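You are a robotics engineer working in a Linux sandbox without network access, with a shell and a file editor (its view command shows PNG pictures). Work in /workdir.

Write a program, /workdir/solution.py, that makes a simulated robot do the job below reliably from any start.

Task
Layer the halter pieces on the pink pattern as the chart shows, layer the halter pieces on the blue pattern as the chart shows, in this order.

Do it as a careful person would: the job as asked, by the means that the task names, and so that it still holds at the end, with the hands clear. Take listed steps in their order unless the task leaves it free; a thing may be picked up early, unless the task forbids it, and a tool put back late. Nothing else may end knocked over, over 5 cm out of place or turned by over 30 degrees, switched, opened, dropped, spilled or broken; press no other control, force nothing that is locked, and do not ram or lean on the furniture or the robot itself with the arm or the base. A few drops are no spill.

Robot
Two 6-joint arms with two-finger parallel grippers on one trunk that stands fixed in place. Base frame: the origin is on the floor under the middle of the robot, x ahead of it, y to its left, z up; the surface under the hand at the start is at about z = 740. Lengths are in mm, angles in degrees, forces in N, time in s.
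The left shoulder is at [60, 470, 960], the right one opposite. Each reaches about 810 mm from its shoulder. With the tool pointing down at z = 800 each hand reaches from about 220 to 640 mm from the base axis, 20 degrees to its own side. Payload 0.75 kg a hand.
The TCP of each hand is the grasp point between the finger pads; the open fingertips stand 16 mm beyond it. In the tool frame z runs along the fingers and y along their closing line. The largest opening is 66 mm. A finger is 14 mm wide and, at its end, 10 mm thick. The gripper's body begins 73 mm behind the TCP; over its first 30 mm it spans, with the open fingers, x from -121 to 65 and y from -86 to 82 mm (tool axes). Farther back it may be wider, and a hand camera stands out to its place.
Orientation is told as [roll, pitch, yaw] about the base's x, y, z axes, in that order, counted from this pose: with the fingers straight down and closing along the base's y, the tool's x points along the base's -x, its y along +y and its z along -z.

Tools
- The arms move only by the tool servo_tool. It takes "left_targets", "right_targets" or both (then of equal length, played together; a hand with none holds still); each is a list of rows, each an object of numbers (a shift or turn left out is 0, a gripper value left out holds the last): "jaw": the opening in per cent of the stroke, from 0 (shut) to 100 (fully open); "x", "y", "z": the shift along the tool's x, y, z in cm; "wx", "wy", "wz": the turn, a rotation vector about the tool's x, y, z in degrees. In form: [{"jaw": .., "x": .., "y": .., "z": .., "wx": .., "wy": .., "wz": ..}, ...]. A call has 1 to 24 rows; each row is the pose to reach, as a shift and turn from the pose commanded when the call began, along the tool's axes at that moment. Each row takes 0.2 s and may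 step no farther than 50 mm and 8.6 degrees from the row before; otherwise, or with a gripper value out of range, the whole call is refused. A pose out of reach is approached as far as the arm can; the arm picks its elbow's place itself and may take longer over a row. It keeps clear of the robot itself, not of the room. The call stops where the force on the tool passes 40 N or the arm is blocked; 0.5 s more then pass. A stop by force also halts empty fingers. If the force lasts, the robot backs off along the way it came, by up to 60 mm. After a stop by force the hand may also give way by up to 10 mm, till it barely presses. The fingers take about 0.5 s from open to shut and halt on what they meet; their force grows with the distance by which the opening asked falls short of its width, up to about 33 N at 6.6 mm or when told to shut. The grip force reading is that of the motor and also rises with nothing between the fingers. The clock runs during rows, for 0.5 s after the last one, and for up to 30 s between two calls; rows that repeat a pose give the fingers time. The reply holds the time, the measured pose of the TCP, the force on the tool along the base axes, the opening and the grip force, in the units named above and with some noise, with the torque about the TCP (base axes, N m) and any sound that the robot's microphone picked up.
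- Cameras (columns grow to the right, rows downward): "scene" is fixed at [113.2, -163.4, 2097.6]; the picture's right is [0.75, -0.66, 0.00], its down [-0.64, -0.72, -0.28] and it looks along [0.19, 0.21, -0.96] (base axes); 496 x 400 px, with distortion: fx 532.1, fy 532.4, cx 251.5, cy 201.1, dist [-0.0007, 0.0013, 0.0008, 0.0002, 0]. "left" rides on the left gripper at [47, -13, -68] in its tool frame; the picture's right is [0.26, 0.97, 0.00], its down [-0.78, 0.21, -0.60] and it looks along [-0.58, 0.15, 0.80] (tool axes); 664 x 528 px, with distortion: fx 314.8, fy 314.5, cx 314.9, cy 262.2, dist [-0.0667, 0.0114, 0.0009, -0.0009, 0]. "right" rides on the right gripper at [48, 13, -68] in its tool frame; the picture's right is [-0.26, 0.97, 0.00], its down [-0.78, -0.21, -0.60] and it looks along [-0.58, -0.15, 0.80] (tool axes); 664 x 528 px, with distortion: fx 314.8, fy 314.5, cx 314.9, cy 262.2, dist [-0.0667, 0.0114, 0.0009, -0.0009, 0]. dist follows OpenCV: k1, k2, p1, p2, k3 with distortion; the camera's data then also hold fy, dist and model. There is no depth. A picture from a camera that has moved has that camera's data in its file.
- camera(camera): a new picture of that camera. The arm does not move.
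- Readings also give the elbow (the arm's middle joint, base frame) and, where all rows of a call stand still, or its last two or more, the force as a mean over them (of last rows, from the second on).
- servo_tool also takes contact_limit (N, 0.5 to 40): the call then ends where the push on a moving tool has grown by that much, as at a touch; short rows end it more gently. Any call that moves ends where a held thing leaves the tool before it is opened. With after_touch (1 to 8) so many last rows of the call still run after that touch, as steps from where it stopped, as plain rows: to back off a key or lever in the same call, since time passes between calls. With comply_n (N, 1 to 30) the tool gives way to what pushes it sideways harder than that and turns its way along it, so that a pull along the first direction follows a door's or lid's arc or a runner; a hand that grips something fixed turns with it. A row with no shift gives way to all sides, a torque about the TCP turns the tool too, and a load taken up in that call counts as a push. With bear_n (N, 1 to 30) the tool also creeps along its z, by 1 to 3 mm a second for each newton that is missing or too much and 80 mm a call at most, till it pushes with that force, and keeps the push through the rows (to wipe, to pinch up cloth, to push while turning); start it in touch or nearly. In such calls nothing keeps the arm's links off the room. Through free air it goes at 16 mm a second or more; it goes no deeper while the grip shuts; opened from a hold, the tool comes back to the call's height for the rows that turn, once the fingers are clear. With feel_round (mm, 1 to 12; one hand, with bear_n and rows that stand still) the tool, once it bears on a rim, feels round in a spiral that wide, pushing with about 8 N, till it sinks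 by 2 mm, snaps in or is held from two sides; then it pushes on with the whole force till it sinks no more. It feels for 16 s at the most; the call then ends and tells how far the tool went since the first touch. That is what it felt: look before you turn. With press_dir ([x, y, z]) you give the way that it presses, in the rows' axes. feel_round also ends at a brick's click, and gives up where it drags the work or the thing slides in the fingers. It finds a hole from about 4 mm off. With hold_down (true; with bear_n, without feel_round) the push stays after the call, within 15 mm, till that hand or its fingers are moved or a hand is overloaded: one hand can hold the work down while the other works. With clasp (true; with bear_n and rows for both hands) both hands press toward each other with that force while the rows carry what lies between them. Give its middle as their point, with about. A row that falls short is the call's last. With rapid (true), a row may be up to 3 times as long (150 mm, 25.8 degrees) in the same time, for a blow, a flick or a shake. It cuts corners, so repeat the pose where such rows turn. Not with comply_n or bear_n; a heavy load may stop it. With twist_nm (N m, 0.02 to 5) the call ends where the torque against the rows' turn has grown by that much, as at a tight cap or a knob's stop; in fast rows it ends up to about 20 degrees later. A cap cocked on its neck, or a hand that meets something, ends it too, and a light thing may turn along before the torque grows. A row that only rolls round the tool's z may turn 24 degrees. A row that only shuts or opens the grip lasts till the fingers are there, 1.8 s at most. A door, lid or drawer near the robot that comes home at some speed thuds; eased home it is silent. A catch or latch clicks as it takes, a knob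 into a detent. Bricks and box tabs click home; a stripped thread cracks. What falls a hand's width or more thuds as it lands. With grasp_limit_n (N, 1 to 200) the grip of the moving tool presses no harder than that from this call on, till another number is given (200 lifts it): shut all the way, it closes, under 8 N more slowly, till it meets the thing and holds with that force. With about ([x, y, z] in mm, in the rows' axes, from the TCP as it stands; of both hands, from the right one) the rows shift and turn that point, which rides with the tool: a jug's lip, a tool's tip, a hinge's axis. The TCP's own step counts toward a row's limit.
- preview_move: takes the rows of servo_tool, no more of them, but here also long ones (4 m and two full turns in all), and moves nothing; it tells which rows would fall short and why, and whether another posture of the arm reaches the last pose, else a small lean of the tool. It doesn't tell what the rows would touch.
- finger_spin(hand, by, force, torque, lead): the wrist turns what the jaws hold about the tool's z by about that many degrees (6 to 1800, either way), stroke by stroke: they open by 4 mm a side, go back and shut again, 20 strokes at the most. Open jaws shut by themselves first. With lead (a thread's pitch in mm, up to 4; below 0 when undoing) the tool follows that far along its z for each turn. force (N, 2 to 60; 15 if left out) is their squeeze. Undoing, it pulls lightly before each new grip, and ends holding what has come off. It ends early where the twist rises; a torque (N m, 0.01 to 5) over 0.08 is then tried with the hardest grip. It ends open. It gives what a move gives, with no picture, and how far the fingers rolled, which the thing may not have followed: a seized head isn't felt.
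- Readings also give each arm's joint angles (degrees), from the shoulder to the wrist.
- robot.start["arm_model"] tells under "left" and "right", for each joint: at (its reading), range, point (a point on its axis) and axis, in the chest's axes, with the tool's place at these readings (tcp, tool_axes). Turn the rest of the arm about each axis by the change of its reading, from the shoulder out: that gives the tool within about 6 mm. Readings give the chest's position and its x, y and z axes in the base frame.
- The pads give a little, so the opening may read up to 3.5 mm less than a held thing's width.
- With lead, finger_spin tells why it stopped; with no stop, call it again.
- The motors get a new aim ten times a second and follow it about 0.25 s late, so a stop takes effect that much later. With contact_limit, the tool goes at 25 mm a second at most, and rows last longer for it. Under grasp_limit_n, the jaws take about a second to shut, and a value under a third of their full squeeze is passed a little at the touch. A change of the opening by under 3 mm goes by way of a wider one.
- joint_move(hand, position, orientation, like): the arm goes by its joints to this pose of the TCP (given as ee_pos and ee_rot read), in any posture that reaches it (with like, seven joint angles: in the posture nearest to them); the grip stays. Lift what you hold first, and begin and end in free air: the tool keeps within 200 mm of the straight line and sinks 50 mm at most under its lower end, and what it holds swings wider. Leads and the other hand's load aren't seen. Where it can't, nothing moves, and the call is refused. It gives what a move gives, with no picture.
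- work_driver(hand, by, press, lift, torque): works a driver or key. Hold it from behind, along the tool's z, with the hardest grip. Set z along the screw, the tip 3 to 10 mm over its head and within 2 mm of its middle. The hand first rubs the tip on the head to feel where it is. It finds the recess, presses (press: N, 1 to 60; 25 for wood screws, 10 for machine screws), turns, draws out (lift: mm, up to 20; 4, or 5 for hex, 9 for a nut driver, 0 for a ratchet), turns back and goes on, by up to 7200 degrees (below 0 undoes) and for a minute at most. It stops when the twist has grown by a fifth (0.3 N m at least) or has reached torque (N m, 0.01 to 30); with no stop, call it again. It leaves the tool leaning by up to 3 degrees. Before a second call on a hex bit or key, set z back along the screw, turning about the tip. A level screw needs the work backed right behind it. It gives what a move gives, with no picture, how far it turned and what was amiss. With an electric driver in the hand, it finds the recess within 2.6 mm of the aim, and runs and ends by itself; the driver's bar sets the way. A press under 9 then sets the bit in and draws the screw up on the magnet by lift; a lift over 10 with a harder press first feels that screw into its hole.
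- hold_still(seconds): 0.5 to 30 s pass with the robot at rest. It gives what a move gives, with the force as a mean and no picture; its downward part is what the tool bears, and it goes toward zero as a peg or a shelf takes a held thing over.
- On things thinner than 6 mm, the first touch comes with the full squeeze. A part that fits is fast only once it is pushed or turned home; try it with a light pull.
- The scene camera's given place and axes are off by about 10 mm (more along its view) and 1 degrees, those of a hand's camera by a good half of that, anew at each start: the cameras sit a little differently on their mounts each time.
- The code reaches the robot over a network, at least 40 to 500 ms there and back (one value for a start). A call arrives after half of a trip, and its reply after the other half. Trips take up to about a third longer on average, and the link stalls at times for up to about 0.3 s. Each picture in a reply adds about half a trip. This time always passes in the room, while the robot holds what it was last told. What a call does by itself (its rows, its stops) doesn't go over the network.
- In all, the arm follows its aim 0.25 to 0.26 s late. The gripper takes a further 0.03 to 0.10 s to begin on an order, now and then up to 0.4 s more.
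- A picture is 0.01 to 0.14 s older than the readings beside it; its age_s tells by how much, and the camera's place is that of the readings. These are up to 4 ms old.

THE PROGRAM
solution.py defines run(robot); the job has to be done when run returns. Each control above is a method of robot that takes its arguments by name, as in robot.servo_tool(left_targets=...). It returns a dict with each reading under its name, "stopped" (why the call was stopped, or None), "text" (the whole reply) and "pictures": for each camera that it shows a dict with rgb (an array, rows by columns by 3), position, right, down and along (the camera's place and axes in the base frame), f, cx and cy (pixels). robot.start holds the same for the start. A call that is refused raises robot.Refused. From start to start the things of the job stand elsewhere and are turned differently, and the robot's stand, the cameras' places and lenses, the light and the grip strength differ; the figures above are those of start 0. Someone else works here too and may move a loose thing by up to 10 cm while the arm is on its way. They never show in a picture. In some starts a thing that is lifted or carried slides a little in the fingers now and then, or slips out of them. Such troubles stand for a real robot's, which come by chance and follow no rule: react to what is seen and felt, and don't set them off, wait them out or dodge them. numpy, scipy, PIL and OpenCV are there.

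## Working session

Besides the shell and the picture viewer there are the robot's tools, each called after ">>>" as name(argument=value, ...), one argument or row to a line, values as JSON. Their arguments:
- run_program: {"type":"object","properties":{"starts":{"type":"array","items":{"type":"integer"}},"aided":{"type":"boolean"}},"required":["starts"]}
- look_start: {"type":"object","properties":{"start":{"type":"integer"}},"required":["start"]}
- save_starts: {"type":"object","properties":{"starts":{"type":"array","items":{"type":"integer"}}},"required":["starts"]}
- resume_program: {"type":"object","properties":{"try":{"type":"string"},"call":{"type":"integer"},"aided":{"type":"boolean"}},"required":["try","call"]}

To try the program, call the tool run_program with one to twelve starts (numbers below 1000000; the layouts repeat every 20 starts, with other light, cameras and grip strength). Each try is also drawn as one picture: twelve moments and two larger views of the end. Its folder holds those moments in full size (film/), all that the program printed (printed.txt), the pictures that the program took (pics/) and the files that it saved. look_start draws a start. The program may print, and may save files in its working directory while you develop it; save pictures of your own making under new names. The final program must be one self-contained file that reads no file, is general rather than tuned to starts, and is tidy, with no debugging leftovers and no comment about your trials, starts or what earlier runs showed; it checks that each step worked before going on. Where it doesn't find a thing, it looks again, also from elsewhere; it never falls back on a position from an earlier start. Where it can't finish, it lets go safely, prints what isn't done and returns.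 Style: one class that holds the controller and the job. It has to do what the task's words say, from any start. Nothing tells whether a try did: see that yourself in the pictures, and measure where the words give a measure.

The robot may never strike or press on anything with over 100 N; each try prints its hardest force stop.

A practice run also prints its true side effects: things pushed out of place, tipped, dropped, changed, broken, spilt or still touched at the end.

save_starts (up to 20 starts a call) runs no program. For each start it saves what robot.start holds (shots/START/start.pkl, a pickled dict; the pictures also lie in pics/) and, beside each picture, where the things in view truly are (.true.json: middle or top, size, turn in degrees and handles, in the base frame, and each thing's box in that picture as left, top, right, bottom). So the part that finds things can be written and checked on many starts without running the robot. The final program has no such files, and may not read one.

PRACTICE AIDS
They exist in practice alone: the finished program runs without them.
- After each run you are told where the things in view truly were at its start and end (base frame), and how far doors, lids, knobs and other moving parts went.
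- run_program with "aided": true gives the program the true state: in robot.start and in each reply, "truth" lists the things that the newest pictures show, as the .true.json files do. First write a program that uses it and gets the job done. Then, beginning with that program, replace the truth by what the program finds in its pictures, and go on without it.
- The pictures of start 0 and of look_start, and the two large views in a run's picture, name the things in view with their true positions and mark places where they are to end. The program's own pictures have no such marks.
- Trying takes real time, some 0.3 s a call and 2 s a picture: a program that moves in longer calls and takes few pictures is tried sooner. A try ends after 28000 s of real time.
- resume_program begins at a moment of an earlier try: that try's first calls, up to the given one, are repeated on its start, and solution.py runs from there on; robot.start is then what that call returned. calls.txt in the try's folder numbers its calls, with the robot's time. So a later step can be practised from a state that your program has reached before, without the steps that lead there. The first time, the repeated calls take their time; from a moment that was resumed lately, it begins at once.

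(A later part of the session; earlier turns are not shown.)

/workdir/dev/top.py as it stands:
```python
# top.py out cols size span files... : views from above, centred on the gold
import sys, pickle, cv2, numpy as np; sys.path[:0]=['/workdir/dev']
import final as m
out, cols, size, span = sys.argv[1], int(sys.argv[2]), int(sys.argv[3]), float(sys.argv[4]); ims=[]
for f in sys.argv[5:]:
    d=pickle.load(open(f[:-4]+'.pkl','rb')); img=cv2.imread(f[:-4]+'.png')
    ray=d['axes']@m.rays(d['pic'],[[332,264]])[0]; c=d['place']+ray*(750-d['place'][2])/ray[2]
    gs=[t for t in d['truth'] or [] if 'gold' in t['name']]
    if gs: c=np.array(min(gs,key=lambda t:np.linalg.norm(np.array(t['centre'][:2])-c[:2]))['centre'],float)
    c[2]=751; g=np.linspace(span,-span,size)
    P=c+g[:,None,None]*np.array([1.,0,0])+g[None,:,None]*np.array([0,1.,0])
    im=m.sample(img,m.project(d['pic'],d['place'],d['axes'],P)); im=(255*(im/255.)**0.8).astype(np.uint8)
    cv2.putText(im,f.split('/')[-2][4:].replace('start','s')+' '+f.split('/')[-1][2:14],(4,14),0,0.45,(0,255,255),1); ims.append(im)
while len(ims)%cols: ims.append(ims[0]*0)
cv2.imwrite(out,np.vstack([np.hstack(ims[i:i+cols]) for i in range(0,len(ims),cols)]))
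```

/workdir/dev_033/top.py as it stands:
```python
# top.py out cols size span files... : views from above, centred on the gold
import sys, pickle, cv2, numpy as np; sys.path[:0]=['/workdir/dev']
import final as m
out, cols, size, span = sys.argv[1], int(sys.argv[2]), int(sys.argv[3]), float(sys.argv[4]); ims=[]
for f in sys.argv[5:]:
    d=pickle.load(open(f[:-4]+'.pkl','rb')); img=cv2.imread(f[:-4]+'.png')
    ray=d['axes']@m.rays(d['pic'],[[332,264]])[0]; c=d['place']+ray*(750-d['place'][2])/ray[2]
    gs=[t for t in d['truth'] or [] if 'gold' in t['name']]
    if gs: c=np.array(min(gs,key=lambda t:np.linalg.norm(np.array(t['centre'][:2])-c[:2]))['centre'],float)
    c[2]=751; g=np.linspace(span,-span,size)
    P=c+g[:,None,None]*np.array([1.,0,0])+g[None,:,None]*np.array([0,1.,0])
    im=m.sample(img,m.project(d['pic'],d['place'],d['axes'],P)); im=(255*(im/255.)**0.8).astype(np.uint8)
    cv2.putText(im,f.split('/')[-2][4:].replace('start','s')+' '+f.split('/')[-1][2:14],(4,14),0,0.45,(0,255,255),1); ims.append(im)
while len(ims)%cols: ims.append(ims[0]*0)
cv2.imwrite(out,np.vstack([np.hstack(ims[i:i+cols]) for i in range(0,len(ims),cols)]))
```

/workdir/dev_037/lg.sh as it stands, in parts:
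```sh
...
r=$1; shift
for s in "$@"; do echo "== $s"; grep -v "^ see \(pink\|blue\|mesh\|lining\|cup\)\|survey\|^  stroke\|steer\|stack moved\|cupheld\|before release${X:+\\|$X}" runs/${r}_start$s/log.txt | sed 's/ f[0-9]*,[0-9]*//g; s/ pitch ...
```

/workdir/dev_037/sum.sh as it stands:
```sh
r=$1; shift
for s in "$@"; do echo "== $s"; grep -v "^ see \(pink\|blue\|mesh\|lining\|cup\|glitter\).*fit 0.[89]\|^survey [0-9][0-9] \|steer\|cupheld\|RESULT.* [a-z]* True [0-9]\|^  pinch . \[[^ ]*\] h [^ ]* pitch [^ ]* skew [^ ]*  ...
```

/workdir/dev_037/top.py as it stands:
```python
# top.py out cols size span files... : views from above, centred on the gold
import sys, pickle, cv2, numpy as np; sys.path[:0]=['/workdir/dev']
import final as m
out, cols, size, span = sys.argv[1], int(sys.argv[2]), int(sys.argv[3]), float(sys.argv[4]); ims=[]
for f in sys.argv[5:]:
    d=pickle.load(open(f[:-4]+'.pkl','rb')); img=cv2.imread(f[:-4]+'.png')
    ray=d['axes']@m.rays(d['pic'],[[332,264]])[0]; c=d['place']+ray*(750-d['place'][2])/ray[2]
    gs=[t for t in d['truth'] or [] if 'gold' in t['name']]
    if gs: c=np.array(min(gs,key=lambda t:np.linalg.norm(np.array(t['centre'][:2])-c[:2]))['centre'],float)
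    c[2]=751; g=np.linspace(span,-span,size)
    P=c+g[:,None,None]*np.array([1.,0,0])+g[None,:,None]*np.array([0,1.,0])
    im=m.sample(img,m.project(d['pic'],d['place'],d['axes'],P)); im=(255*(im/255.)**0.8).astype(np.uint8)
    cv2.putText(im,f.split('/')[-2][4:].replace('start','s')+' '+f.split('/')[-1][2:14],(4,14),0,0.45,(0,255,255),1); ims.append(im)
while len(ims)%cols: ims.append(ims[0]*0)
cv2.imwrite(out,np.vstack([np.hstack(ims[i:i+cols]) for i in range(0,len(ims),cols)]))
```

View /workdir/tmp/a.png

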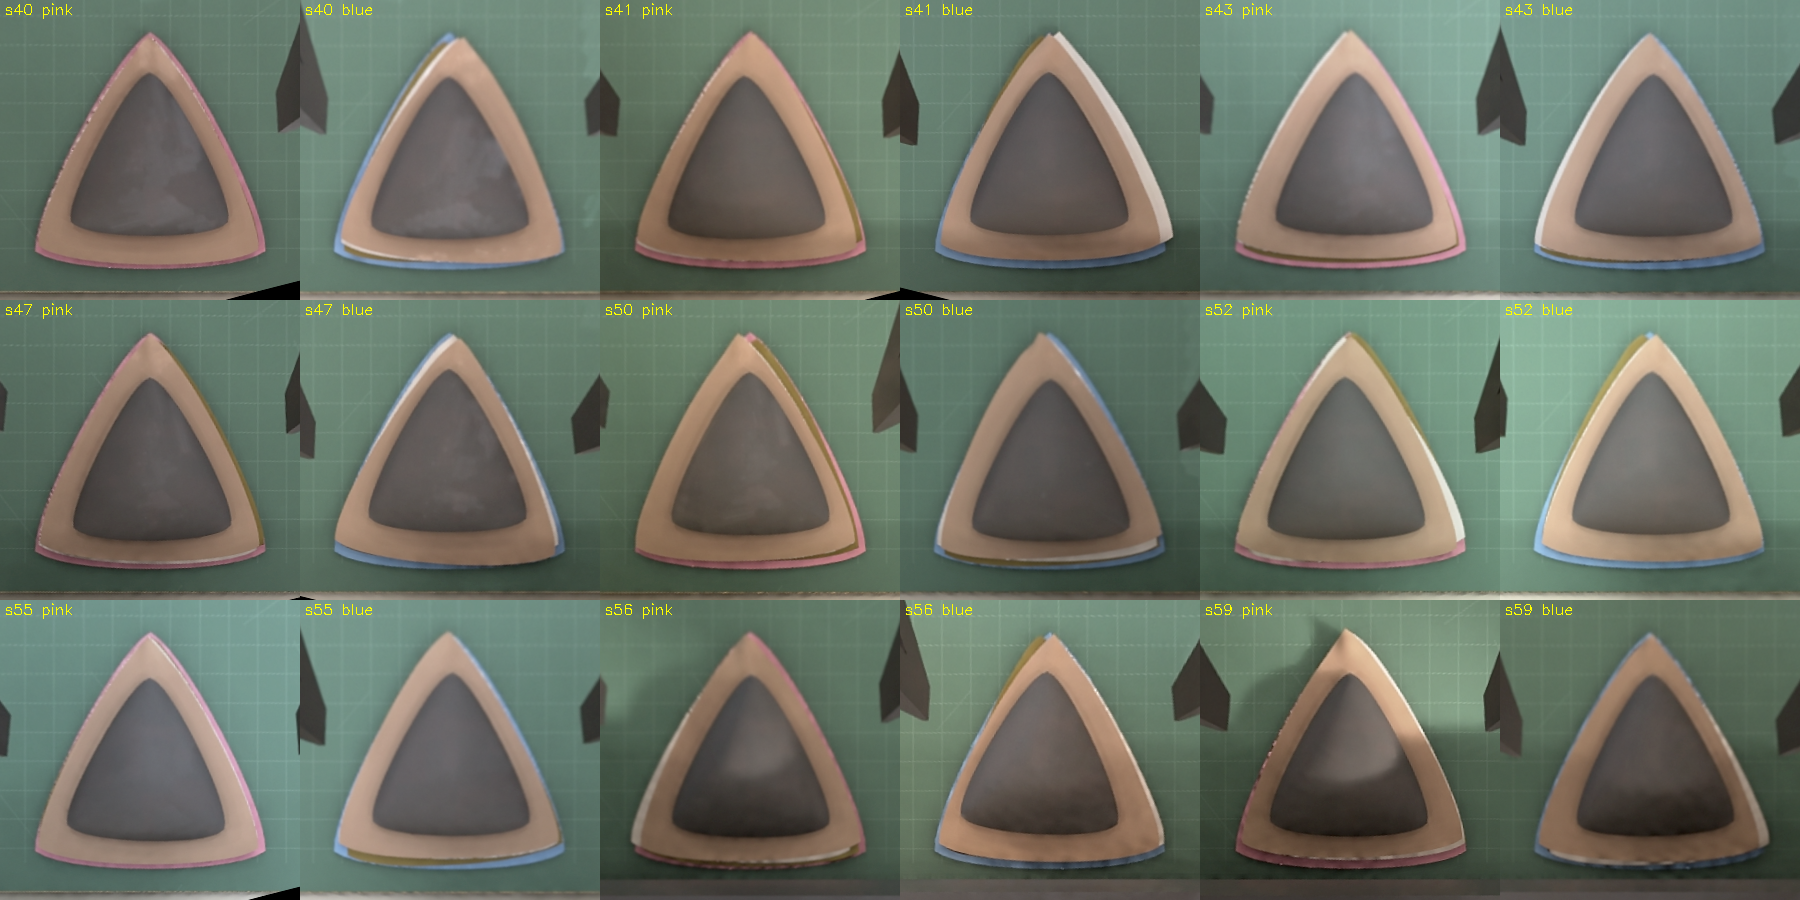

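```bash
cd /workdir && ls runs/037_start41/x_06[3-9]*.png runs/037_start41/x_0[78]*.png | sed 's/.*\///' | tr '\n' ' '; python dev/top.py tmp/a.png 5 340 150 runs/037_start41/x_063*.png runs/037_start41/x_06[6-9]*.png runs/037_start41/x_07[0-5]*.png runs/037_start41/x_079*.png runs/037_start41/x_08[01]*.png; grep -h steer runs/037_start*/log.txt | cut -c1-160
```

```text
x_063_stack_right.png x_064_seelining_right.png x_065_there_right.png x_066_stack_left.png x_067_heldlining_left.png x_068_heldlining_left.png x_069_heldlining_left.png x_070_heldlining_left.png x_071_heldlining_left.png x_072_heldlining_left.png x_073_stack_left.png x_074_heldlining_left.png x_075_heldlining_left.png x_076_heldlining_left.png x_077_heldlining_left.png x_078_heldlining_left.png x_079_heldlining_left.png x_080_stack_right.png x_081_stack_right.png x_082_seecup_right.png x_083_heldcup_right.png x_084_there_right.png x_085_stack_left.png x_086_heldcup_left.png x_087_stack_right.png   steer -50/-1.4/+5 f60,100 | -32/-1.3/-8 f76,95* | -21/-0.3/-4 f77,98* | -7/+0.3/-11 f80,100 | -4/+0.1/-1 f90,100 | -3/+0.1/-1 f89,100* | -1/+0.4/-1 f86,100*
  steer -49/+0.7/+7 f55,98 | -31/+0.6/-12 f67,90 | -17/-0.9/-14 f76,100* | -11/+0.3/-10 f84,100 | -1/+1.8/+0 f71,100* | -1/+2.0/-0 f73,100
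  steer -53/+4.6/-6 f65,100 | -31/+0.8/+2 f60,88 | -18/+0.8/+12 f69,90* | -11/+1.1/+8 f78,97* | -3/+2.5/+2 f64,97 | -2/+3.0/+2 f74,96*
  steer -47/+3.9/+0 f36,75 | -21/-0.5/-10 f52,86* | -7/+3.4/+20 f53,97 | -6/+4.1/+12 f70,97 | -3/+4.3/+1 f71,96 | -3/+4.1/+0 f70,96
  steer -50/-0.5/+5 f59,80 | -30/-0.5/-4 f55,81* | -17/-1.2/-11 f55,89* | -11/-1.6/-9 f60,94* | -3/-1.6/-5 f68,94* | -1/-1.9/-4 f71,96*
  steer -54/+0.2/+3 f56,76 | -29/+0.8/-4 f56,81 | -16/-0.0/-18 f77,78 | -11/-0.3/-15 f81,90* | -5/+0.1/+2 f81,100* | 0/-0.3/-2 f88,100*
  steer -52/+5.5/-3 f62,81 | -37/+6.9/-2 f54,98* | -18/+0.3/-8 f57,90* | -10/+2.8/+13 f65,97 | -4/+4.4/+4 f72,97 | -0/+4.7/+1 f70,98
  steer -55/+7.3/+4 f15,87 | -30/+17.9/+3 f56,95* | -22/+15.0/-9 f62,95 | -11/+12.6/-14 f66,94* | -2/+12.1/+2 f80,99 | -1/+12.3/+2 f79,99
  steer -53/+8.1/+5 f19,87 | -28/+14.4/-2 f66,97* | -21/+12.7/-13 f71,99 | -9/+11.4/-14 f69,98* | -2/+11.5/+1 f73,99 | -1/+11.4/+3 f70,98*
  steer -53/-0.3/+9 f60,84 | -28/+0.7/-8 f60,91 | -17/+0.5/-16 f77,97* | -11/-0.4/-15 f77,98 | -4/+0.3/-2 f82,98 | 1/+0.8/-2 f78,99
  steer -53/-1.2/+8 f51,98 | -27/-1.7/-12 f61,97 | -19/-1.5/-4 f62,95 | -9/+0.3/-2 f65,98* | -4/+1.7/+2 f80,100* | -1/+1.6/-2 f81,100
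  steer -45/-4.7/+5 f54,100 | -34/-4.2/+4 f51,88* | -18/-3.2/-1 f61,99 | -12/-1.8/+11 f76,100 | -0/-2.7/-3 f74,98* | 0/-2.7/-2 f74,99*
  steer -51/+0.5/+10 f55,81 | -33/-1.0/-5 f53,79 | -19/-1.3/-8 f46,81* | -7/-2.1/-11 f66,98 | -1/-3.2/-6 f81,97* | 0/-3.3/-3 f90,97*
  steer -47/+0.8/-4 f66,94 | -33/+2.4/+6 f68,97* | -19/-1.0/-1 f62,94* | -11/+6.1/+16 f67,100* | -4/-0.2/+1 f66,100* | -0/+0.1/+2 f63,100*
  steer -50/-3.0/-13 f60,100 | -30/+1.2/+19 f64,87 | -20/+1.4/+11 f65,96 | -10/+1.7/+6 f71,100 | -3/+1.1/+1 f74,100 | -2/+0.5/+3 f67,100
  steer -47/-1.2/+4 f70,92 | -30/-1.6/-9 f67,95* | -19/-0.6/-4 f80,95* | -9/+0.2/-8 f79,98 | -3/+0.7/-2 f83,98 | -1/+0.9/-1 f81,99
  steer -49/-5.6/+4 f56,100 | -30/-4.8/+2 f56,99 | -18/-1.9/+7 f71,94* | -8/-0.9/+0 f71,100 | -5/-0.1/+0 f76,100 | -1/-0.8/-4 f78,100* | -0/-0.9/-3 f73,100
  steer -49/+4.5/-5 f65,100 | -30/+4.1/-2 f52,98 | -19/+3.9/-6 f54,97 | -13/+0.6/-10 f62,94* | -1/+4.9/+3 f62,97* | -0/+5.4/+2 f69,97*
  steer -53/+3.8/+7 f29,80 | -27/+4.9/-0 f31,55 | -13/+0.8/-14 f56,84* | -5/+15.7/+15 f41,67* | -4/+5.9/+3 f67,91* | -3/+5.6/-1 f65,92*
  steer -48/-2.9/+3 f68,81 | -35/-2.3/-0 f57,86 | -19/-2.2/-4 f54,85* | -9/-1.4/-1 f81,98* | -2/-1.5/-2 f76,98* | -2/-1.5/-2 f75,99*
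  steer -53/-4.2/+3 f58,94 | -32/-3.3/+5 f52,97* | -15/-7.1/-10 f63,65 | -11/-4.1/+15 f52,81 | -3/-2.9/-1 f82,94 | -2/-2.5/-3 f89,96*
  steer -47/+2.5/-4 f49,92 | -30/+2.3/+4 f59,93 | -21/+0.9/+3 f62,94* | -11/+1.5/+7 f70,100 | -2/+2.4/+2 f72,100 | -1/+2.5/+2 f72,100
  steer -53/+1.2/-6 f63,99 | -29/+1.3/+5 f61,90 | -19/+1.6/+9 f70,97* | -10/+0.9/+4 f73,100* | -4/+1.3/+1 f71,100 | -2/+1.8/+1 f73,100
  steer -46/-6.1/+16 f51,80 | -30/-5.5/+6 f63,89* | -17/-4.4/+10 f64,85* | -9/-4.3/+11 f66,90 | -3/-5.1/+1 f64,86 | -1/-5.6/-2 f62,88
  steer -45/+2.0/+6 f51,89 | -32/-0.3/-12 f59,89 | -18/+0.4/-10 f68,98* | -10/-0.6/-17 f78,100* | -5/+0.7/-1 f76,100 | -0/+0.7/-1 f76,100
  steer -48/+4.5/-4 f56,79 | -31/+5.0/+3 f68,92* | -20/+3.5/-11 f66,90 | -10/+2.7/-9 f69,94* | -2/+2.7/-0 f75,95 | -0/+2.0/+1 f76,98*
  steer -55/+3.6/-5 f51,85 | -31/+3.8/-3 f59,82* | -16/+3.1/+3 f75,82 | -10/+1.1/-8 f70,83* | -4/+1.4/-0 f76,97 | -2/+2.5/+3 f72,98
  steer -49/-2.8/+4 f60,87 | -33/-1.8/-4 f70,98* | -18/-1.0/-5 f73,98 | -10/-0.7/-6 f80,99 | -4/-0.5/-2 f79,99 | -1/-0.4/-1 f76,100*
  steer -50/-4.7/+4 f58,100 | -32/-3.5/-2 f71,95 | -18/-1.8/-2 f71,98* | -9/-0.7/+1 f79,100* | -3/-1.4/-2 f67,100* | -2/-1.2/-2 f66,100*
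  steer -46/+1.4/-6 f46,89 | -30/+3.2/+10 f56,94 | -19/-2.9/-4 f56,90* | -11/+5.1/+18 f66,98* | -5/+0.6/+0 f69,100* | 1/+1.5/+3 f66,99
  steer -43/+1.0/-13 f41,80 | -30/+3.9/+4 f42,78* | -24/+5.3/-6 f40,69 | -4/+0.9/-6 f48,98 | -0/+5.1/+4 f63,94*
  steer -4/+3.1/-5 f62,91 | -3/+2.4/+1 f74,98 | -1/+2.3/-1 f78,98*
  steer -9/-3.1/-6 f68,100 | -5/-3.2/+2 f72,99* | -1/-3.1/-0 f65,100*
  steer -9/-0.5/-1 f63,95 | -4/-1.4/+2 f63,99 | -1/-2.4/+1 f66,100*
  steer -9/+4.0/+5 f72,100 | -6/+4.2/+2 f74,97 | -1/+4.1/+3 f74,98*
  steer -1/-2.9/-8 f65,93 | -2/-5.2/-3 f60,88
  steer -8/-0.9/+0 f60,95 | -6/-1.3/-2 f72,92 | -0/-2.4/-5 f66,92* | 1/-2.4/+1 f68,92
  steer -5/-3.0/+2 f63,92 | -3/-4.5/+2 f69,98
  steer -1/+2.8/+1 f62,98 | -1/+4.1/+3 f65,100
```

View /workdir/tmp/a.png

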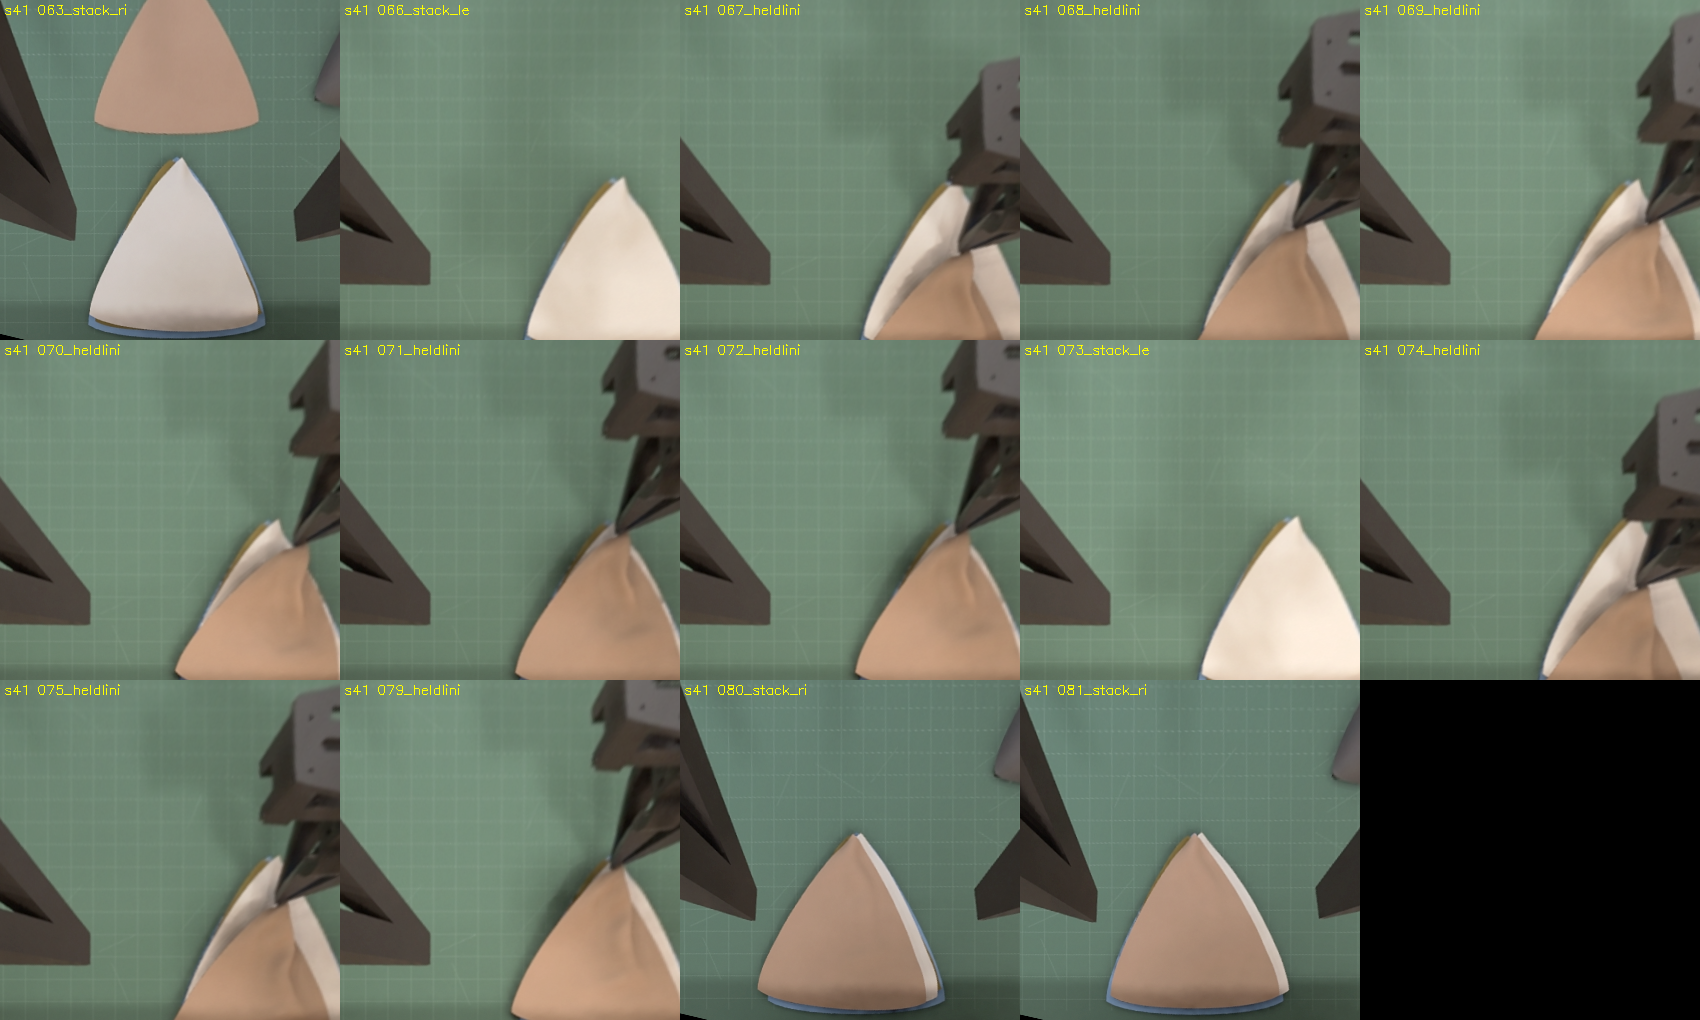

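```bash
cd /workdir && for f in runs/03[0-7]_start*/log.txt; do grep -B1 -A1 "  stroke" $f | grep -v "^--" | grep -A2 "LIES.*\(mesh\|lining\)" | sed "s/^/$(echo $f | sed 's/runs.//; s/.log.txt//') /; s/ rim [0-9.]*//; s/\], \[/|/g" | cut -c1-150; done | head -60; echo; grep -h "LIES.*plain" runs/037*/log.txt | sed 's/ rim [0-9.]*//; s/\], \[/|/g' | cut -c1-90; cat dev/e36.py; cat dev/ed.py
```

```text
031_start0 LIES pink mesh [[3, 3|2, 4|0, 1]] f 0.89 whole 0.72 true [0. 0.] top 763 pic 35
031_start0   stroke [-47.3  55.2] [-2.1 -4.4]
031_start0   stack moved [-0.2  2.9] 0.3 0.62
031_start0 LIES pink mesh [[3, -3|1, -3|2, -6]] f 0.82 whole 0.75 true [ 0. -2.] top 763 pic 36
031_start0   stroke [-47.1 -56.6] [-2.3  5.8]
031_start0   stack moved [ 0.3 -2.9] -0.0 0.61
031_start0 LIES pink mesh [[4, 2|6, 7|1, 5]] f 0.84 whole 0.87 true [3. 3.] top 762 pic 37
031_start0   stroke [-44.   57.5] [-5.8 -7. ]
031_start0   stack moved [0.1 2.6] -0.1 0.56
031_start0 LIES pink mesh [[6, -1|2, -6|6, -7]] f 0.89 whole 0.86 true [ 3. -4.] top 761 pic 38
031_start0   stroke [-43.7 -57.9] [-6.1  7.4]
031_start0 LIES pink mesh [[2, -6|5, 1|-1, -2]] f 0.91 whole 0.83 true [ 1. -2.] top 761 pic 39
031_start0 LIES pink lining [[-3, 1|3, 0|1, -6]] f 0.46 whole 0.56 true [ 0. -2.] top 773 pic 73
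031_start0   stroke [45.8 -0.1] [ 3.2 -0.6]
031_start0 LIES pink lining [[1, -6|2, 1|1, -5]] f 0.86 whole 0.72 true [ 0. -3.] top 760 pic 74
031_start0   stroke [50.5 -5.1] [-1.5  5.8]
031_start0 LIES pink lining [[3, -2|0, -1|2, -5]] f 0.89 whole 0.62 true [-1. -2.] top 761 pic 75
031_start0   stroke [-47.8 -56. ] [-1.6  5.2]
031_start0   stack moved [ 0.4 -2.7] 0.4 0.51
031_start0 --
031_start0 LIES blue mesh [[3, -5|1, -1|2, -4]] f 0.91 whole 0.76 true [ 1. -3.] top 761 pic 106
031_start0   stroke [52.4 -4.3] [-3.4  4.7]
031_start0 LIES blue mesh [[4, -1|0, -1|5, -3]] f 0.94 whole 0.79 true [3. 0.] top 761 pic 107
031_start0   stroke [-44.8 -53.5] [-4.9  2.9]
031_start0 LIES blue mesh [[-2, -6|-3, -4|-3, -5]] f 0.96 whole 0.87 true [-3. -4.] top 761 pic 108
031_start0   stroke [46.9 -5.7] [2.1 6. ]
031_start0 LIES blue mesh [[1, -9|1, -5|1, -6]] f 0.97 whole 0.87 true [ 0. -5.] top 761 pic 109
031_start0   stroke [50.2 -8. ] [-1.2  8.6]
031_start0   stack moved [-0.  -1.7] -0.1 0.45
031_start0 LIES blue lining [[2, -3|5, 0|2, -5]] f 0.81 whole 0.69 true [ 1. -4.] top 762 pic 120
031_start0   stroke [-44.8  50.8] [-5.1 -0.3]
031_start0   stack moved [-0.5 -1. ] 1.2 0.48
031_start1 LIES pink mesh [[1, -7|6, 3|-3, 2]] f 0.94 whole 0.85 true [ 1. -1.] top 762 pic 53
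031_start1   stroke [-44.7  53.1] [-6.  -3.1]
031_start1 LIES pink mesh [[-4, 1|-3, 1|-3, 1]] f 0.97 whole 0.96 true [-3.  1.] top 762 pic 54
031_start1 LIES pink lining [[3, 3|0, 4|-1, 0]] f 0.71 whole 0.57 true [3. 0.] top 762 pic 79
031_start1   stroke [51.7  2.9] [-2.7 -3.1]
031_start1 LIES pink lining [[1, 4|0, 3|0, 1]] f 0.90 whole 0.75 true [0. 1.] top 762 pic 80
031_start1 LIES blue plain [[-3, -3|-2, -9|9, -6]] f 0.64 whole 0.41 true [ 0. -4.] top 767 pic 98
031_start1   stroke [-50.3  43.1] [2.3 8.6]
031_start1 --
031_start1 LIES blue mesh [[2, -5|3, 1|0, -2]] f 0.89 whole 0.80 true [ 1. -1.] top 762 pic 109
031_start1   stroke [50.8 -4.2] [-1.8  4.9]
031_start1 LIES blue mesh [[-1, -7|1, 0|-6, -2]] f 0.89 whole 0.81 true [-3. -2.] top 761 pic 110
031_start1   stroke [48.1 -5.7] [1.  6.9]
031_start1 LIES blue mesh [[-1, -4|0, 1|-5, -2]] f 0.89 whole 0.81 true [-4. -1.] top 761 pic 111
031_start1   stroke [48.  -3.5] [1.  4.3]
031_start1 LIES blue mesh [[-3, -7|-1, 1|-7, -1]] f 0.86 whole 0.83 true [-5. -1.] top 761 pic 112
031_start1   stroke [46.3 -5.9] [2.8 7.2]
031_start1 LIES blue mesh [[-4, -1|-5, 2|-7, 0]] f 0.96 whole 0.74 true [-6.  1.] top 760 pic 113
031_start15 LIES pink mesh [[-1, 0|1, 4|-2, 3]] f 0.87 whole 0.91 true [-1.  2.] top 762 pic 27
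031_start15   stroke [-50.7 -48.1] [ 2.1 -3.2]
031_start15 LIES pink mesh [[-1, 0|2, 4|-3, 3]] f 0.93 whole 0.92 true [-1.  2.] top 762 pic 28
031_start15 LIES pink lining [[-2, -4|-1, -5|-3, -4]] f 0.91 whole 0.92 true [-2. -6.] top 764 pic 46
031_start15   stroke [-50.2  46.3] [1.  4.5]
031_start15 LIES pink lining [[-1, -4|-1, -2|-4, -4]] f 0.92 whole 0.84 true [-4. -4.] top 764 pic 47
031_start15   stroke [48.  -3.8] [1.  3.9]
031_start15 LIES pink lining [[0, -4|-2, -2|-3, -4]] f 0.92 whole 0.82 true [-4. -3.] top 761 pic 48
031_start2 LIES pink lining [[-6, -2|0, -3|-2, -1]] f 0.74 whole 0.70 true [-4. -1.] top 770 pic 72
031_start2   stroke [42.5 -1.7] [6.5 1.7]

LIES pink plain [[-2, -1|0, -1|0, 1]] f whole 0.72  pic 10
LIES blue plain [[-4, 3|-4, -3|6, 4]] f whole 0.52  pic 44
LIES pink plain [[-6, 6|-8, -2|2, 0]] f whole 0.68  pic 19
LIES pink plain [[-1, -1|0, -4|4, -1]] f whole 0.66  pic 20
LIES blue plain [[1, 6|-1, -2|6, 1]] f whole 0.81  pic 53
LIES pink plain [[-5, 3|-8, -5|0, -3]] f whole 0.78  pic 12
LIES pink plain [[0, 0|3, 2|-1, 4]] f whole 0.74  pic 13
LIES blue plain [[-4, 4|4, -10|16, -2]] f whole 0.16  pic 48
LIES blue plain [[-13, -2|-4, -10|-3, 15]] f whole 0.17  pic 49
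LIES blue plain [[-11, -2|-2, -13|1, 9]] f whole 0.17  pic 50
LIES blue plain [[-12, 5|0, 3|-4, 23]] f whole 0.17  pic 51
LIES pink plain [[-5, -8|-1, -5|-7, -2]] f whole 0.73  pic 10
LIES pink plain [[-3, 0|-1, -2|0, 1]] f whole 0.72  pic 11
LIES blue plain [[-3, 5|-4, 0|2, 3]] f whole 0.65  pic 45
LIES pink plain [[-1, -5|0, -5|1, -3]] f whole 0.88  pic 10
LIES blue plain [[-1, 0|0, -1|1, 2]] f whole 0.69  pic 44
LIES pink plain [[-1, -4|2, -2|-1, 1]] f whole 0.72  pic 12
LIES blue plain [[-6, 0|-5, -3|-1, 1]] f whole 0.62  pic 47
LIES pink plain [[4, -4|6, -3|4, 0]] f whole 0.84  pic 10
LIES blue plain [[-5, 6|-10, -7|5, -4]] f whole 0.70  pic 44
LIES blue plain [[2, 6|1, -1|8, 2]] f whole 0.69  pic 45
LIES pink plain [[0, 0|4, 2|0, 4]] f whole 0.74  pic 10
LIES blue plain [[-6, 4|-7, -5|3, -1]] f whole 0.61  pic 44
LIES pink plain [[-6, -2|-3, -2|-3, 2]] f whole 0.63  pic 15
LIES blue plain [[-4, 13|-10, -5|7, 0]] f whole 0.71  pic 44
LIES blue plain [[1, 6|-2, -4|9, -2]] f whole 0.69  pic 45
LIES pink plain [[-1, -3|0, -7|2, -4]] f whole 0.78  pic 17
LIES blue plain [[-3, 3|-4, -5|3, -1]] f whole 0.61  pic 44


class Ex(Dbg):
    def discard(s, kind, near, tos):
        piece = s.locate(kind, near); arm = s.nearest_arm(placed(APEX, piece.pose)); to = tos[int(arm.side < 0)]; s.park(s.other(arm))
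        s.pinch(arm, piece, 8.0); p = s.aimed(arm)[0]
        s.travel(arm, np.r_[p[0] - 60, p[1], 920], np.r_[to[0] - 60, to[1], 920], np.r_[to[0] + 40, to[1], 790], step=35, rest=0); s.let_go(arm)
    def flip(s, stack, near):
        piece = s.locate('gold', near); s.sweeps = 0
        for _ in range(4):
            try: pose = s.advance(piece, stack)
            except GiveUp: s.free_hands(); pose = piece.pose
            piece = s.locate('gold', placed(CENTROID, pose), pose[2])
            if piece.face == 'plain' and (piece.fit > 0.65 or s.sweeps == 2 or s.folded_corner(piece) is None): break
    def run(s):
        s.survey(first=True)
        for colour in PATTERNS: s.stacks[colour] = SimpleNamespace(colour=colour, pose=np.r_[s.choose_pattern(colour).middle + [18, 0], 0], layers=0)
        pink, blue = s.stacks.values(); g1, g2 = s.choose('gold', pink).middle, s.choose('gold', blue).middle
        CHOICES.update(lean=[-0.8], sweep=[0], low=[10, 13])
        s.flip(pink, g1)
        s.discard('lining', (pink.pose + blue.pose)[:2] / 2 - [17, 0], [pink.pose[:2] + [0, 20], blue.pose[:2] - [17, 165]])
        CHOICES.update(lean=[0.67])
        s.flip(blue, g2)
LIMIT = 400
def run(robot):
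    try: Ex(Spy(robot)).run()
    except TimeoutError: pass
    except Exception: log(traceback.format_exc()[-500:])
class F:
    def __init__(s, name): s.name = '/workdir/dev/' + name; s.t = open(s.name).read()
    def sub(s, a, b):
        assert s.t.count(a) == 1, (s.t.count(a), a); s.t = s.t.replace(a, b); return s
    def cut(s, start, end, new=''):
        i = s.t.index(start); j = s.t.index(end, i); s.t = s.t[:i] + new + s.t[j:]; return s
    def save(s): open(s.name, 'w').write(s.t)
```

```bash
cd /workdir && grep -h -A5 "tow flip" runs/037*/log.txt | grep "pinch\|see plain\|see glitter" | sed 's/ pitch 0.0 skew -\?0.0//; s/ lands . stops .//; s/ top 0//' | cut -c1-110 | paste - - | cut -c1-170; echo; grep -h -A5 "tow home" runs/037*/log.txt | grep "tow home\|pinch\|LIES.*plain" | sed 's/ pitch 0.0 skew -\?0.0//; s/ lands . stops .//; s/ cost.*//; s/ rim.*//; s/\], \[/|/g' | awk '/tow home/{printf "\n"} {printf "%s ", $0}' | cut -c1-200; grep -n "" runs/037_start42/calls.txt | awk '$0 ~ /49[0-9]\.|50[0-9]\./' | head -30
```

```text
  pinch l [-5.9] h -0.6 o 1.8 +0.6/1.8	 see plain l [414.4 497. ] 49.9 fit 0.97 gone  t113 pic 7
  pinch l [-7.9] h 0.1 o 1.5 +1.4/1.5	  pinch l [-7.] h -0.2 o 1.4 -0.5/1.5
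 see plain l [491.2 115.5] 1.8 fit 0.98 gone  t388 pic 41	  pinch l [-5.9] h 0.2 o 1.7 -0.6/1.7
  pinch l [-5.3] h -0.8 o 2.3 -3.7/2.4 -0.7/2.0 +0.1/2.3	 see plain l [362.1 354.9] 54.5 fit 0.35 gone [43 25  2] t145 pic 9
  pinch r [-6.2] h -0.7 o 1.9 +0.3/1.9	 see plain r [393.8 -55.7] 10.6 fit 0.98 gone  t564 pic 50
  pinch r [-6.] h -0.7 o 1.4 -0.5/1.4	  pinch l [-8.1] h 0.7 o 1.8 +2.2/1.4 +0.1/1.8
 see plain l [358.3 498.3] 50.3 fit 0.97 gone  t124 pic 8	  pinch l [-5.5] h 0.9 o 1.5 +2.2/1.5 +0.7/1.5
  pinch l [-7.8] h 1.0 o 2.2 -1.0/2.2 +2.2/1.7 +0.2/2.2	 see plain l [446.  139.1] 4.2 fit 0.90 gone  t455 pic 45
  pinch l [-6.4] h 0.4 o 1.5 +0.1/1.5	 see plain l [359.1 341.7] 49.2 fit 0.97 gone  t133 pic 7
  pinch l [-7.3] h 0.1 o 1.7 +0.8/1.7	  pinch r [-5.3] h 0.6 o 1.9 -1.9/1.3 -0.3/1.9
 see plain r [397.8 -64. ] 15.1 fit 0.98 gone  t512 pic 42	  pinch r [-6.1] h -0.4 o 1.3 -0.4/1.3
  pinch l [-6.5] h 0.3 o 1.8 -0.0/1.8	 see plain l [361.3 489.5] 50.0 fit 0.97 gone  t118 pic 7
  pinch l [-6.3] h 0.3 o 1.7 -0.2/1.7	  pinch l [-6.3] h 0.5 o 1.9 +0.2/1.9
 see plain l [429.5 123.5] -0.3 fit 0.94 gone  t401 pic 41	  pinch l [-7.3] h 0.5 o 1.5 +0.8/1.5
  pinch l [-6.6] h -0.6 o 1.6 -0.1/1.6	 see plain l [354.1 353.1] 49.8 fit 0.97 gone  t125 pic 7
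  pinch l [-5.4] h -0.3 o 1.2 -2.4/1.0 +1.0/1.5 -0.7/1.2	  pinch r [-4.4] h -0.2 o 1.8 -0.3/2.1 -2.8/1.8 -0.2/1.8
 see plain r [387.9 -60.5] 13.0 fit 0.91 gone  t511 pic 44	  pinch r [-7.7] h -0.1 o 1.5 +1.2/1.5
  pinch l [-5.5] h 0.0 o 1.5 +1.0/1.5	 see plain l [359.4 438.9] 47.3 fit 0.98 gone  t134 pic 7
  pinch l [-6.2] h 0.7 o 1.1 -0.3/1.1	  pinch l [-6.8] h 0.2 o 1.9 -0.3/1.9
 see plain l [438.2  64.1] -4.6 fit 0.96 gone  t482 pic 41	  pinch l [-4.8] h 0.0 o 1.4 -1.7/1.4
  pinch l [-5.9] h 0.3 o 1.6 +0.6/1.6	 see plain l [405.1 444.3] 46.9 fit 0.98 gone  t128 pic 7
  pinch l [-6.6] h 0.5 o 1.7 +0.1/1.7	  pinch l [-5.1] h 0.3 o 1.9 -1.9/1.9 -0.2/1.9
 see plain l [467.1  51.7] 11.1 fit 0.93 gone  t462 pic 41	  pinch l [-5.] h 1.9 pitch -24.0 skew 0.0 o 1.8 +0.9/1.5
  pinch l [-4.7] h 1.5 pitch 6.0 skew -0.0 o 1.6 +1.2/1.6	 see plain l [284.9 365.8] 85.7 fit 0.91 gone  t162 pic 10
  pinch r [-6.6] h 0.9 o 1.2 -2.8/2.0 -1.6/2.3 -1.8/1.5	 see plain l [456.    8.4] -47.8 fit 0.94 gone  t470 pic 41
  pinch l [-6.5] h 1.6 pitch 6.0 skew -0.0 o 1.9 -0.6/1.9	 see plain l [307.7 382. ] 71.3 fit 0.72 gone  t189 pic 11
  pinch l [-5.9] h 1.0 pitch -6.0 skew 0.0 o 1.5 +0.1/1.5	 see plain l [297.8 384.8] 56.9 fit 0.93 gone  t241 pic 14
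  pinch r [-6.5] h 0.2 pitch -6.0 skew 0.0 o 1.9 +0.6/1.9	 see plain l [454.6   1.5] -38.3 fit 0.94 gone  t524 pic 41
  pinch r [-6.1] h -0.4 o 1.5 -0.4/1.5	


  tow home l corner -1 facing 1 bend -49.9   pinch l [-7.9] h 0.1 o 1.5 +1.4/1.5 LIES pink plain [[-2, -1|0, -1|0, 1]] f whole 0.72   pinch l [-9.7] h 0.5 o 1.6 +1.7/1.6 
  tow home l corner -1 facing 1 bend -1.9   pinch l [-5.9] h 0.2 o 1.7 -0.6/1.7 LIES blue plain [[-4, 3|-4, -3|6, 4]] f whole 0.52   pinch r [-6.] h -0.0 o 1.4 -2.0/1.4 
  tow home l corner -1 facing 1 bend -3.0   pinch l [-6.2] h -0.8 o 1.6 -0.3/1.6 LIES pink plain [[-6, 6|-8, -2|2, 0]] f whole 0.68 LIES pink plain [[-1, -1|0, -4|4, -1]] f whole 0.66 
  tow home r corner -1 facing 1 bend -10.6   pinch r [-6.] h -0.7 o 1.4 -0.5/1.4 LIES blue plain [[1, 6|-1, -2|6, 1]] f whole 0.81   pinch r [-7.8] h -0.8 o 1.5 -0.2/1.5 
  tow home l corner -1 facing 1 bend -50.2   pinch l [-5.5] h 0.9 o 1.5 +2.2/1.5 +0.7/1.5 LIES pink plain [[-5, 3|-8, -5|0, -3]] f whole 0.78 LIES pink plain [[0, 0|3, 2|-1, 4]] f whole 0.74 
  tow home l corner -1 facing 1 bend -4.3   pinch l [-7.6] h 0.8 o 1.7 +1.1/1.7 LIES blue plain [[-4, 4|4, -10|16, -2]] f whole 0.16 LIES blue plain [[-13, -2|-4, -10|-3, 15]] f whole 0.17 
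  tow home l corner -1 facing 1 bend -49.2   pinch l [-7.3] h 0.1 o 1.7 +0.8/1.7 LIES pink plain [[-5, -8|-1, -5|-7, -2]] f whole 0.73 LIES pink plain [[-3, 0|-1, -2|0, 1]] f whole 0.72 
  tow home r corner -1 facing 1 bend -15.2   pinch r [-6.1] h -0.4 o 1.3 -0.4/1.3 LIES blue plain [[-3, 5|-4, 0|2, 3]] f whole 0.65   pinch r [-9.3] h -0.2 o 1.4 +1.3/1.4 
  tow home l corner -1 facing 1 bend -50.0   pinch l [-6.3] h 0.3 o 1.7 -0.2/1.7 LIES pink plain [[-1, -5|0, -5|1, -3]] f whole 0.88   pinch l [-7.] h 0.8 o 1.6 -1.0/1.6 
  tow home l corner -1 facing 1 bend 0.3   pinch l [-7.3] h 0.5 o 1.5 +0.8/1.5 LIES blue plain [[-1, 0|0, -1|1, 2]] f whole 0.69   pinch r [-5.7] h -1.1 o 1.4 -2.3/1.7 
  tow home l corner -1 facing 1 bend -49.7   pinch l [-5.4] h -0.3 o 1.2 -2.4/1.0 +1.0/1.5 -0.7/1.2 LIES pink plain [[-1, -4|2, -2|-1, 1]] f whole 0.72 
  tow home r corner -1 facing 1 bend -13.0   pinch r [-7.7] h -0.1 o 1.5 +1.2/1.5 LIES blue plain [[-6, 0|-5, -3|-1, 1]] f whole 0.62   pinch r [-8.3] h 0.0 o 1.6 +0.3/1.6 
  tow home l corner -1 facing 1 bend -47.3   pinch l [-6.2] h 0.7 o 1.1 -0.3/1.1 LIES pink plain [[4, -4|6, -3|4, 0]] f whole 0.84 
  tow home l corner -1 facing 1 bend 4.5   pinch l [-4.8] h 0.0 o 1.4 -1.7/1.4 LIES blue plain [[-5, 6|-10, -7|5, -4]] f whole 0.70 LIES blue plain [[2, 6|1, -1|8, 2]] f whole 0.69 
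  tow home l corner -1 facing 1 bend -47.0   pinch l [-6.6] h 0.5 o 1.7 +0.1/1.7 LIES pink plain [[0, 0|4, 2|0, 4]] f whole 0.74   pinch l [-6.1] h 1.6 pitch -6.0 skew 0.0 o 1.4 -1.3/1.4 
  tow home l corner -1 facing 1 bend -11.1   pinch l [-5.] h 1.9 pitch -24.0 skew 0.0 o 1.8 +0.9/1.5 LIES blue plain [[-6, 4|-7, -5|3, -1]] f whole 0.61   pinch r [-6.9] h 0.2 o 1.4 -1.1/1.4 
  tow home l corner -1 facing 1 bend -85.6   pinch l [-10.9] h 0.2 o 2.0 +2.4/1.8 -1.9/1.1 +3.3/2.0 LIES pink plain [[-6, -2|-3, -2|-3, 2]] f whole 0.63 
  tow home r corner -1 facing 1 bend 47.8   pinch r [-7.6] h -0.4 o 1.4 +1.1/1.4 LIES blue plain [[-4, 13|-10, -5|7, 0]] f whole 0.71 LIES blue plain [[1, 6|-2, -4|9, -2]] f whole 0.69 
  tow home l corner -1 facing 1 bend -56.7   pinch l [-5.4] h 0.6 o 1.4 -1.1/1.4 LIES pink plain [[-1, -3|0, -7|2, -4]] f whole 0.78   pinch l [-8.4] h 0.3 o 1.8 +0.4/1.8 
  tow home r corner -1 facing 1 bend 38.2   pinch r [-6.1] h -0.4 o 1.5 -0.4/1.5 LIES blue plain [[-3, 3|-4, -5|3, -1]] f whole 0.61   pinch r [-7.1] h 0.0 o 1.7 -0.9/1.7 
324:324 491.9 s servo_tool
325:325 493.9 s servo_tool
326:326 494.8 s servo_tool
327:327 496.6 s servo_tool
328:328 498.0 s servo_tool
329:329 502.6 s servo_tool
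330:330 506.4 s servo_tool
331:331 506.4 s camera
332:332 508.8 s servo_tool
333:333 508.9 s preview_move
334:334 508.9 s preview_move
```

```bash
cd /workdir && grep -l "arm_model" dev/*.py; ls runs | grep -v "^0[0-9][0-9]_start[0-9]*$" | head; cat dev/e34.py | head -30; sed -n 318,334p runs/037_start42/calls.txt; cat tmp/see2.py | head -30
```

```text
dev/core.py
dev/final.py
dev/p1.py
dev/p1_v2.py


class Ex(Dbg):
    force = False
    def discard(s, kind, near, to):
        piece = s.locate(kind, near); arm = s.nearest_arm(placed(APEX, piece.pose), to); s.park(s.other(arm))
        s.pinch(arm, piece, 8.0); p = s.aimed(arm)[0]
        s.travel(arm, np.r_[p[0] - 60, p[1], 920], np.r_[to[0] - 60, to[1], 920], np.r_[to[0] + 40, to[1], 790], step=35, rest=0); s.let_go(arm)
    def true_up(s, kind, stack):
        s.kind, s.st = kind, stack; s.find_corners(s.view_stack(stack), 'plain', stack.pose, PATTERN_Z + 1.4); return True
    def next_tow(s, piece, stack):
        t = super().next_tow(piece, stack)
        if t.home and s.force and t.facing > 0:
            y = t.track[:, 2] + np.pi; b = [s.outward(t.arm, p)[1] for p in t.track]
            if np.abs(wrap(y - b)).max() < 2.8: t.facing = -1; log('  forced facing -1')
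        return t
    def run(s):
        s.survey(first=True)
        for colour in PATTERNS: s.stacks[colour] = SimpleNamespace(colour=colour, pose=s.locate(colour, s.choose_pattern(colour).middle).pose, layers=0)
        pink, blue = s.stacks.values()
        CHOICES.update(lean=[0.0], sweep=[0], low=[7, 11])
        piece = s.locate('gold', s.choose('gold', pink).middle)
        for _ in range(4):
            pose = s.advance(piece, pink); piece = s.locate('gold', placed(CENTROID, pose), pose[2])
            if piece.face == 'plain' and (piece.fit > 0.65 or s.sweeps == 2): break
        s.sweeps = 0
        s.discard('lining', (pink.pose + blue.pose)[:2] / 2 - [17, 0], blue.pose[:2] - [17, 165])
        CHOICES.update(lean=[1], sweep=[1], pitch=[0, 1]); s.force = True
        s.add_layer(blue)
LIMIT = 430
318 473.1 s servo_tool
319 473.8 s servo_tool
320 475.2 s servo_tool
321 478.6 s servo_tool
322 484.1 s servo_tool
323 486.4 s servo_tool
324 491.9 s servo_tool
325 493.9 s servo_tool
326 494.8 s servo_tool
327 496.6 s servo_tool
328 498.0 s servo_tool
329 502.6 s servo_tool
330 506.4 s servo_tool
331 506.4 s camera
332 508.8 s servo_tool
333 508.9 s preview_move
334 508.9 s preview_move
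import sys, glob, pickle, re, time; sys.path[:0]=['/workdir/dev']
import numpy as np, cv2, final as m
from types import SimpleNamespace as S
np.set_printoptions(precision=1, suppress=True); n=0; T=0
for d in sys.argv[1:]:
    st = int(d.split('start')[1]) % 20
    j = m.HalterJob(S(start=pickle.load(open(f'/workdir/shots/{st}/start.pkl','rb'))))
    for f in sorted(glob.glob(d+'/x_*_seegold*.pkl')):
        k = pickle.load(open(f,'rb')); kind = f.split('_see')[1].split('_')[0]; arm = j.arms[k['hand']]; arm.expected[21:] = k['shift']
        pic = dict(k['pic'], rgb=cv2.imread(f[:-4]+'.png')[:, :, ::-1].copy()); v = j.view_of(arm, pic, k['place'], k['axes'])
        j.plan[:] = -1; j.plan_worth[:] = 0; j.draw_plan(v)
        ray = v.axes @ m.rays(pic, [[332, 230]])[0]; c = (v.place + ray * (750 - v.place[2]) / ray[2])[:2]
        ts = j.things(kind)
        if not ts: print(f[5:-4], 'none'); continue
        t = min(ts, key=lambda t: np.linalg.norm(t.middle - c)); t0 = time.time(); j.fit_thing(v, t, 0.0); T += time.time() - t0; n += 1
        fc = j.folded_corner(t) if m.SIZES[kind] == 1 else None
        odd = kind != 'gold' and abs(t.pose[2]) > 0.05 or t.face == 'glitter' and abs(t.pose[2]) < 3.09
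        if t.fit < 0.7: print(f[5:-4], t.face, round(np.degrees(t.pose[2])), f"fit {t.fit:.2f} share {t.share:.2f} glit {j.shows('glitter')[t.blob].mean():.2f}", fc, "gone", [int(np.argmax(m.sample(t.blob.astype(np.float32), ((m.placed(tip + np.arange(0, 70)[:, None] * m.unit(m.CENTROID - tip), t.pose)[None] - m.PLAN_CORNER) / m.PLAN_CELL)[..., ::-1])[0] > 0.5)) for tip in m.TIPS])
print(n, T / n)
```

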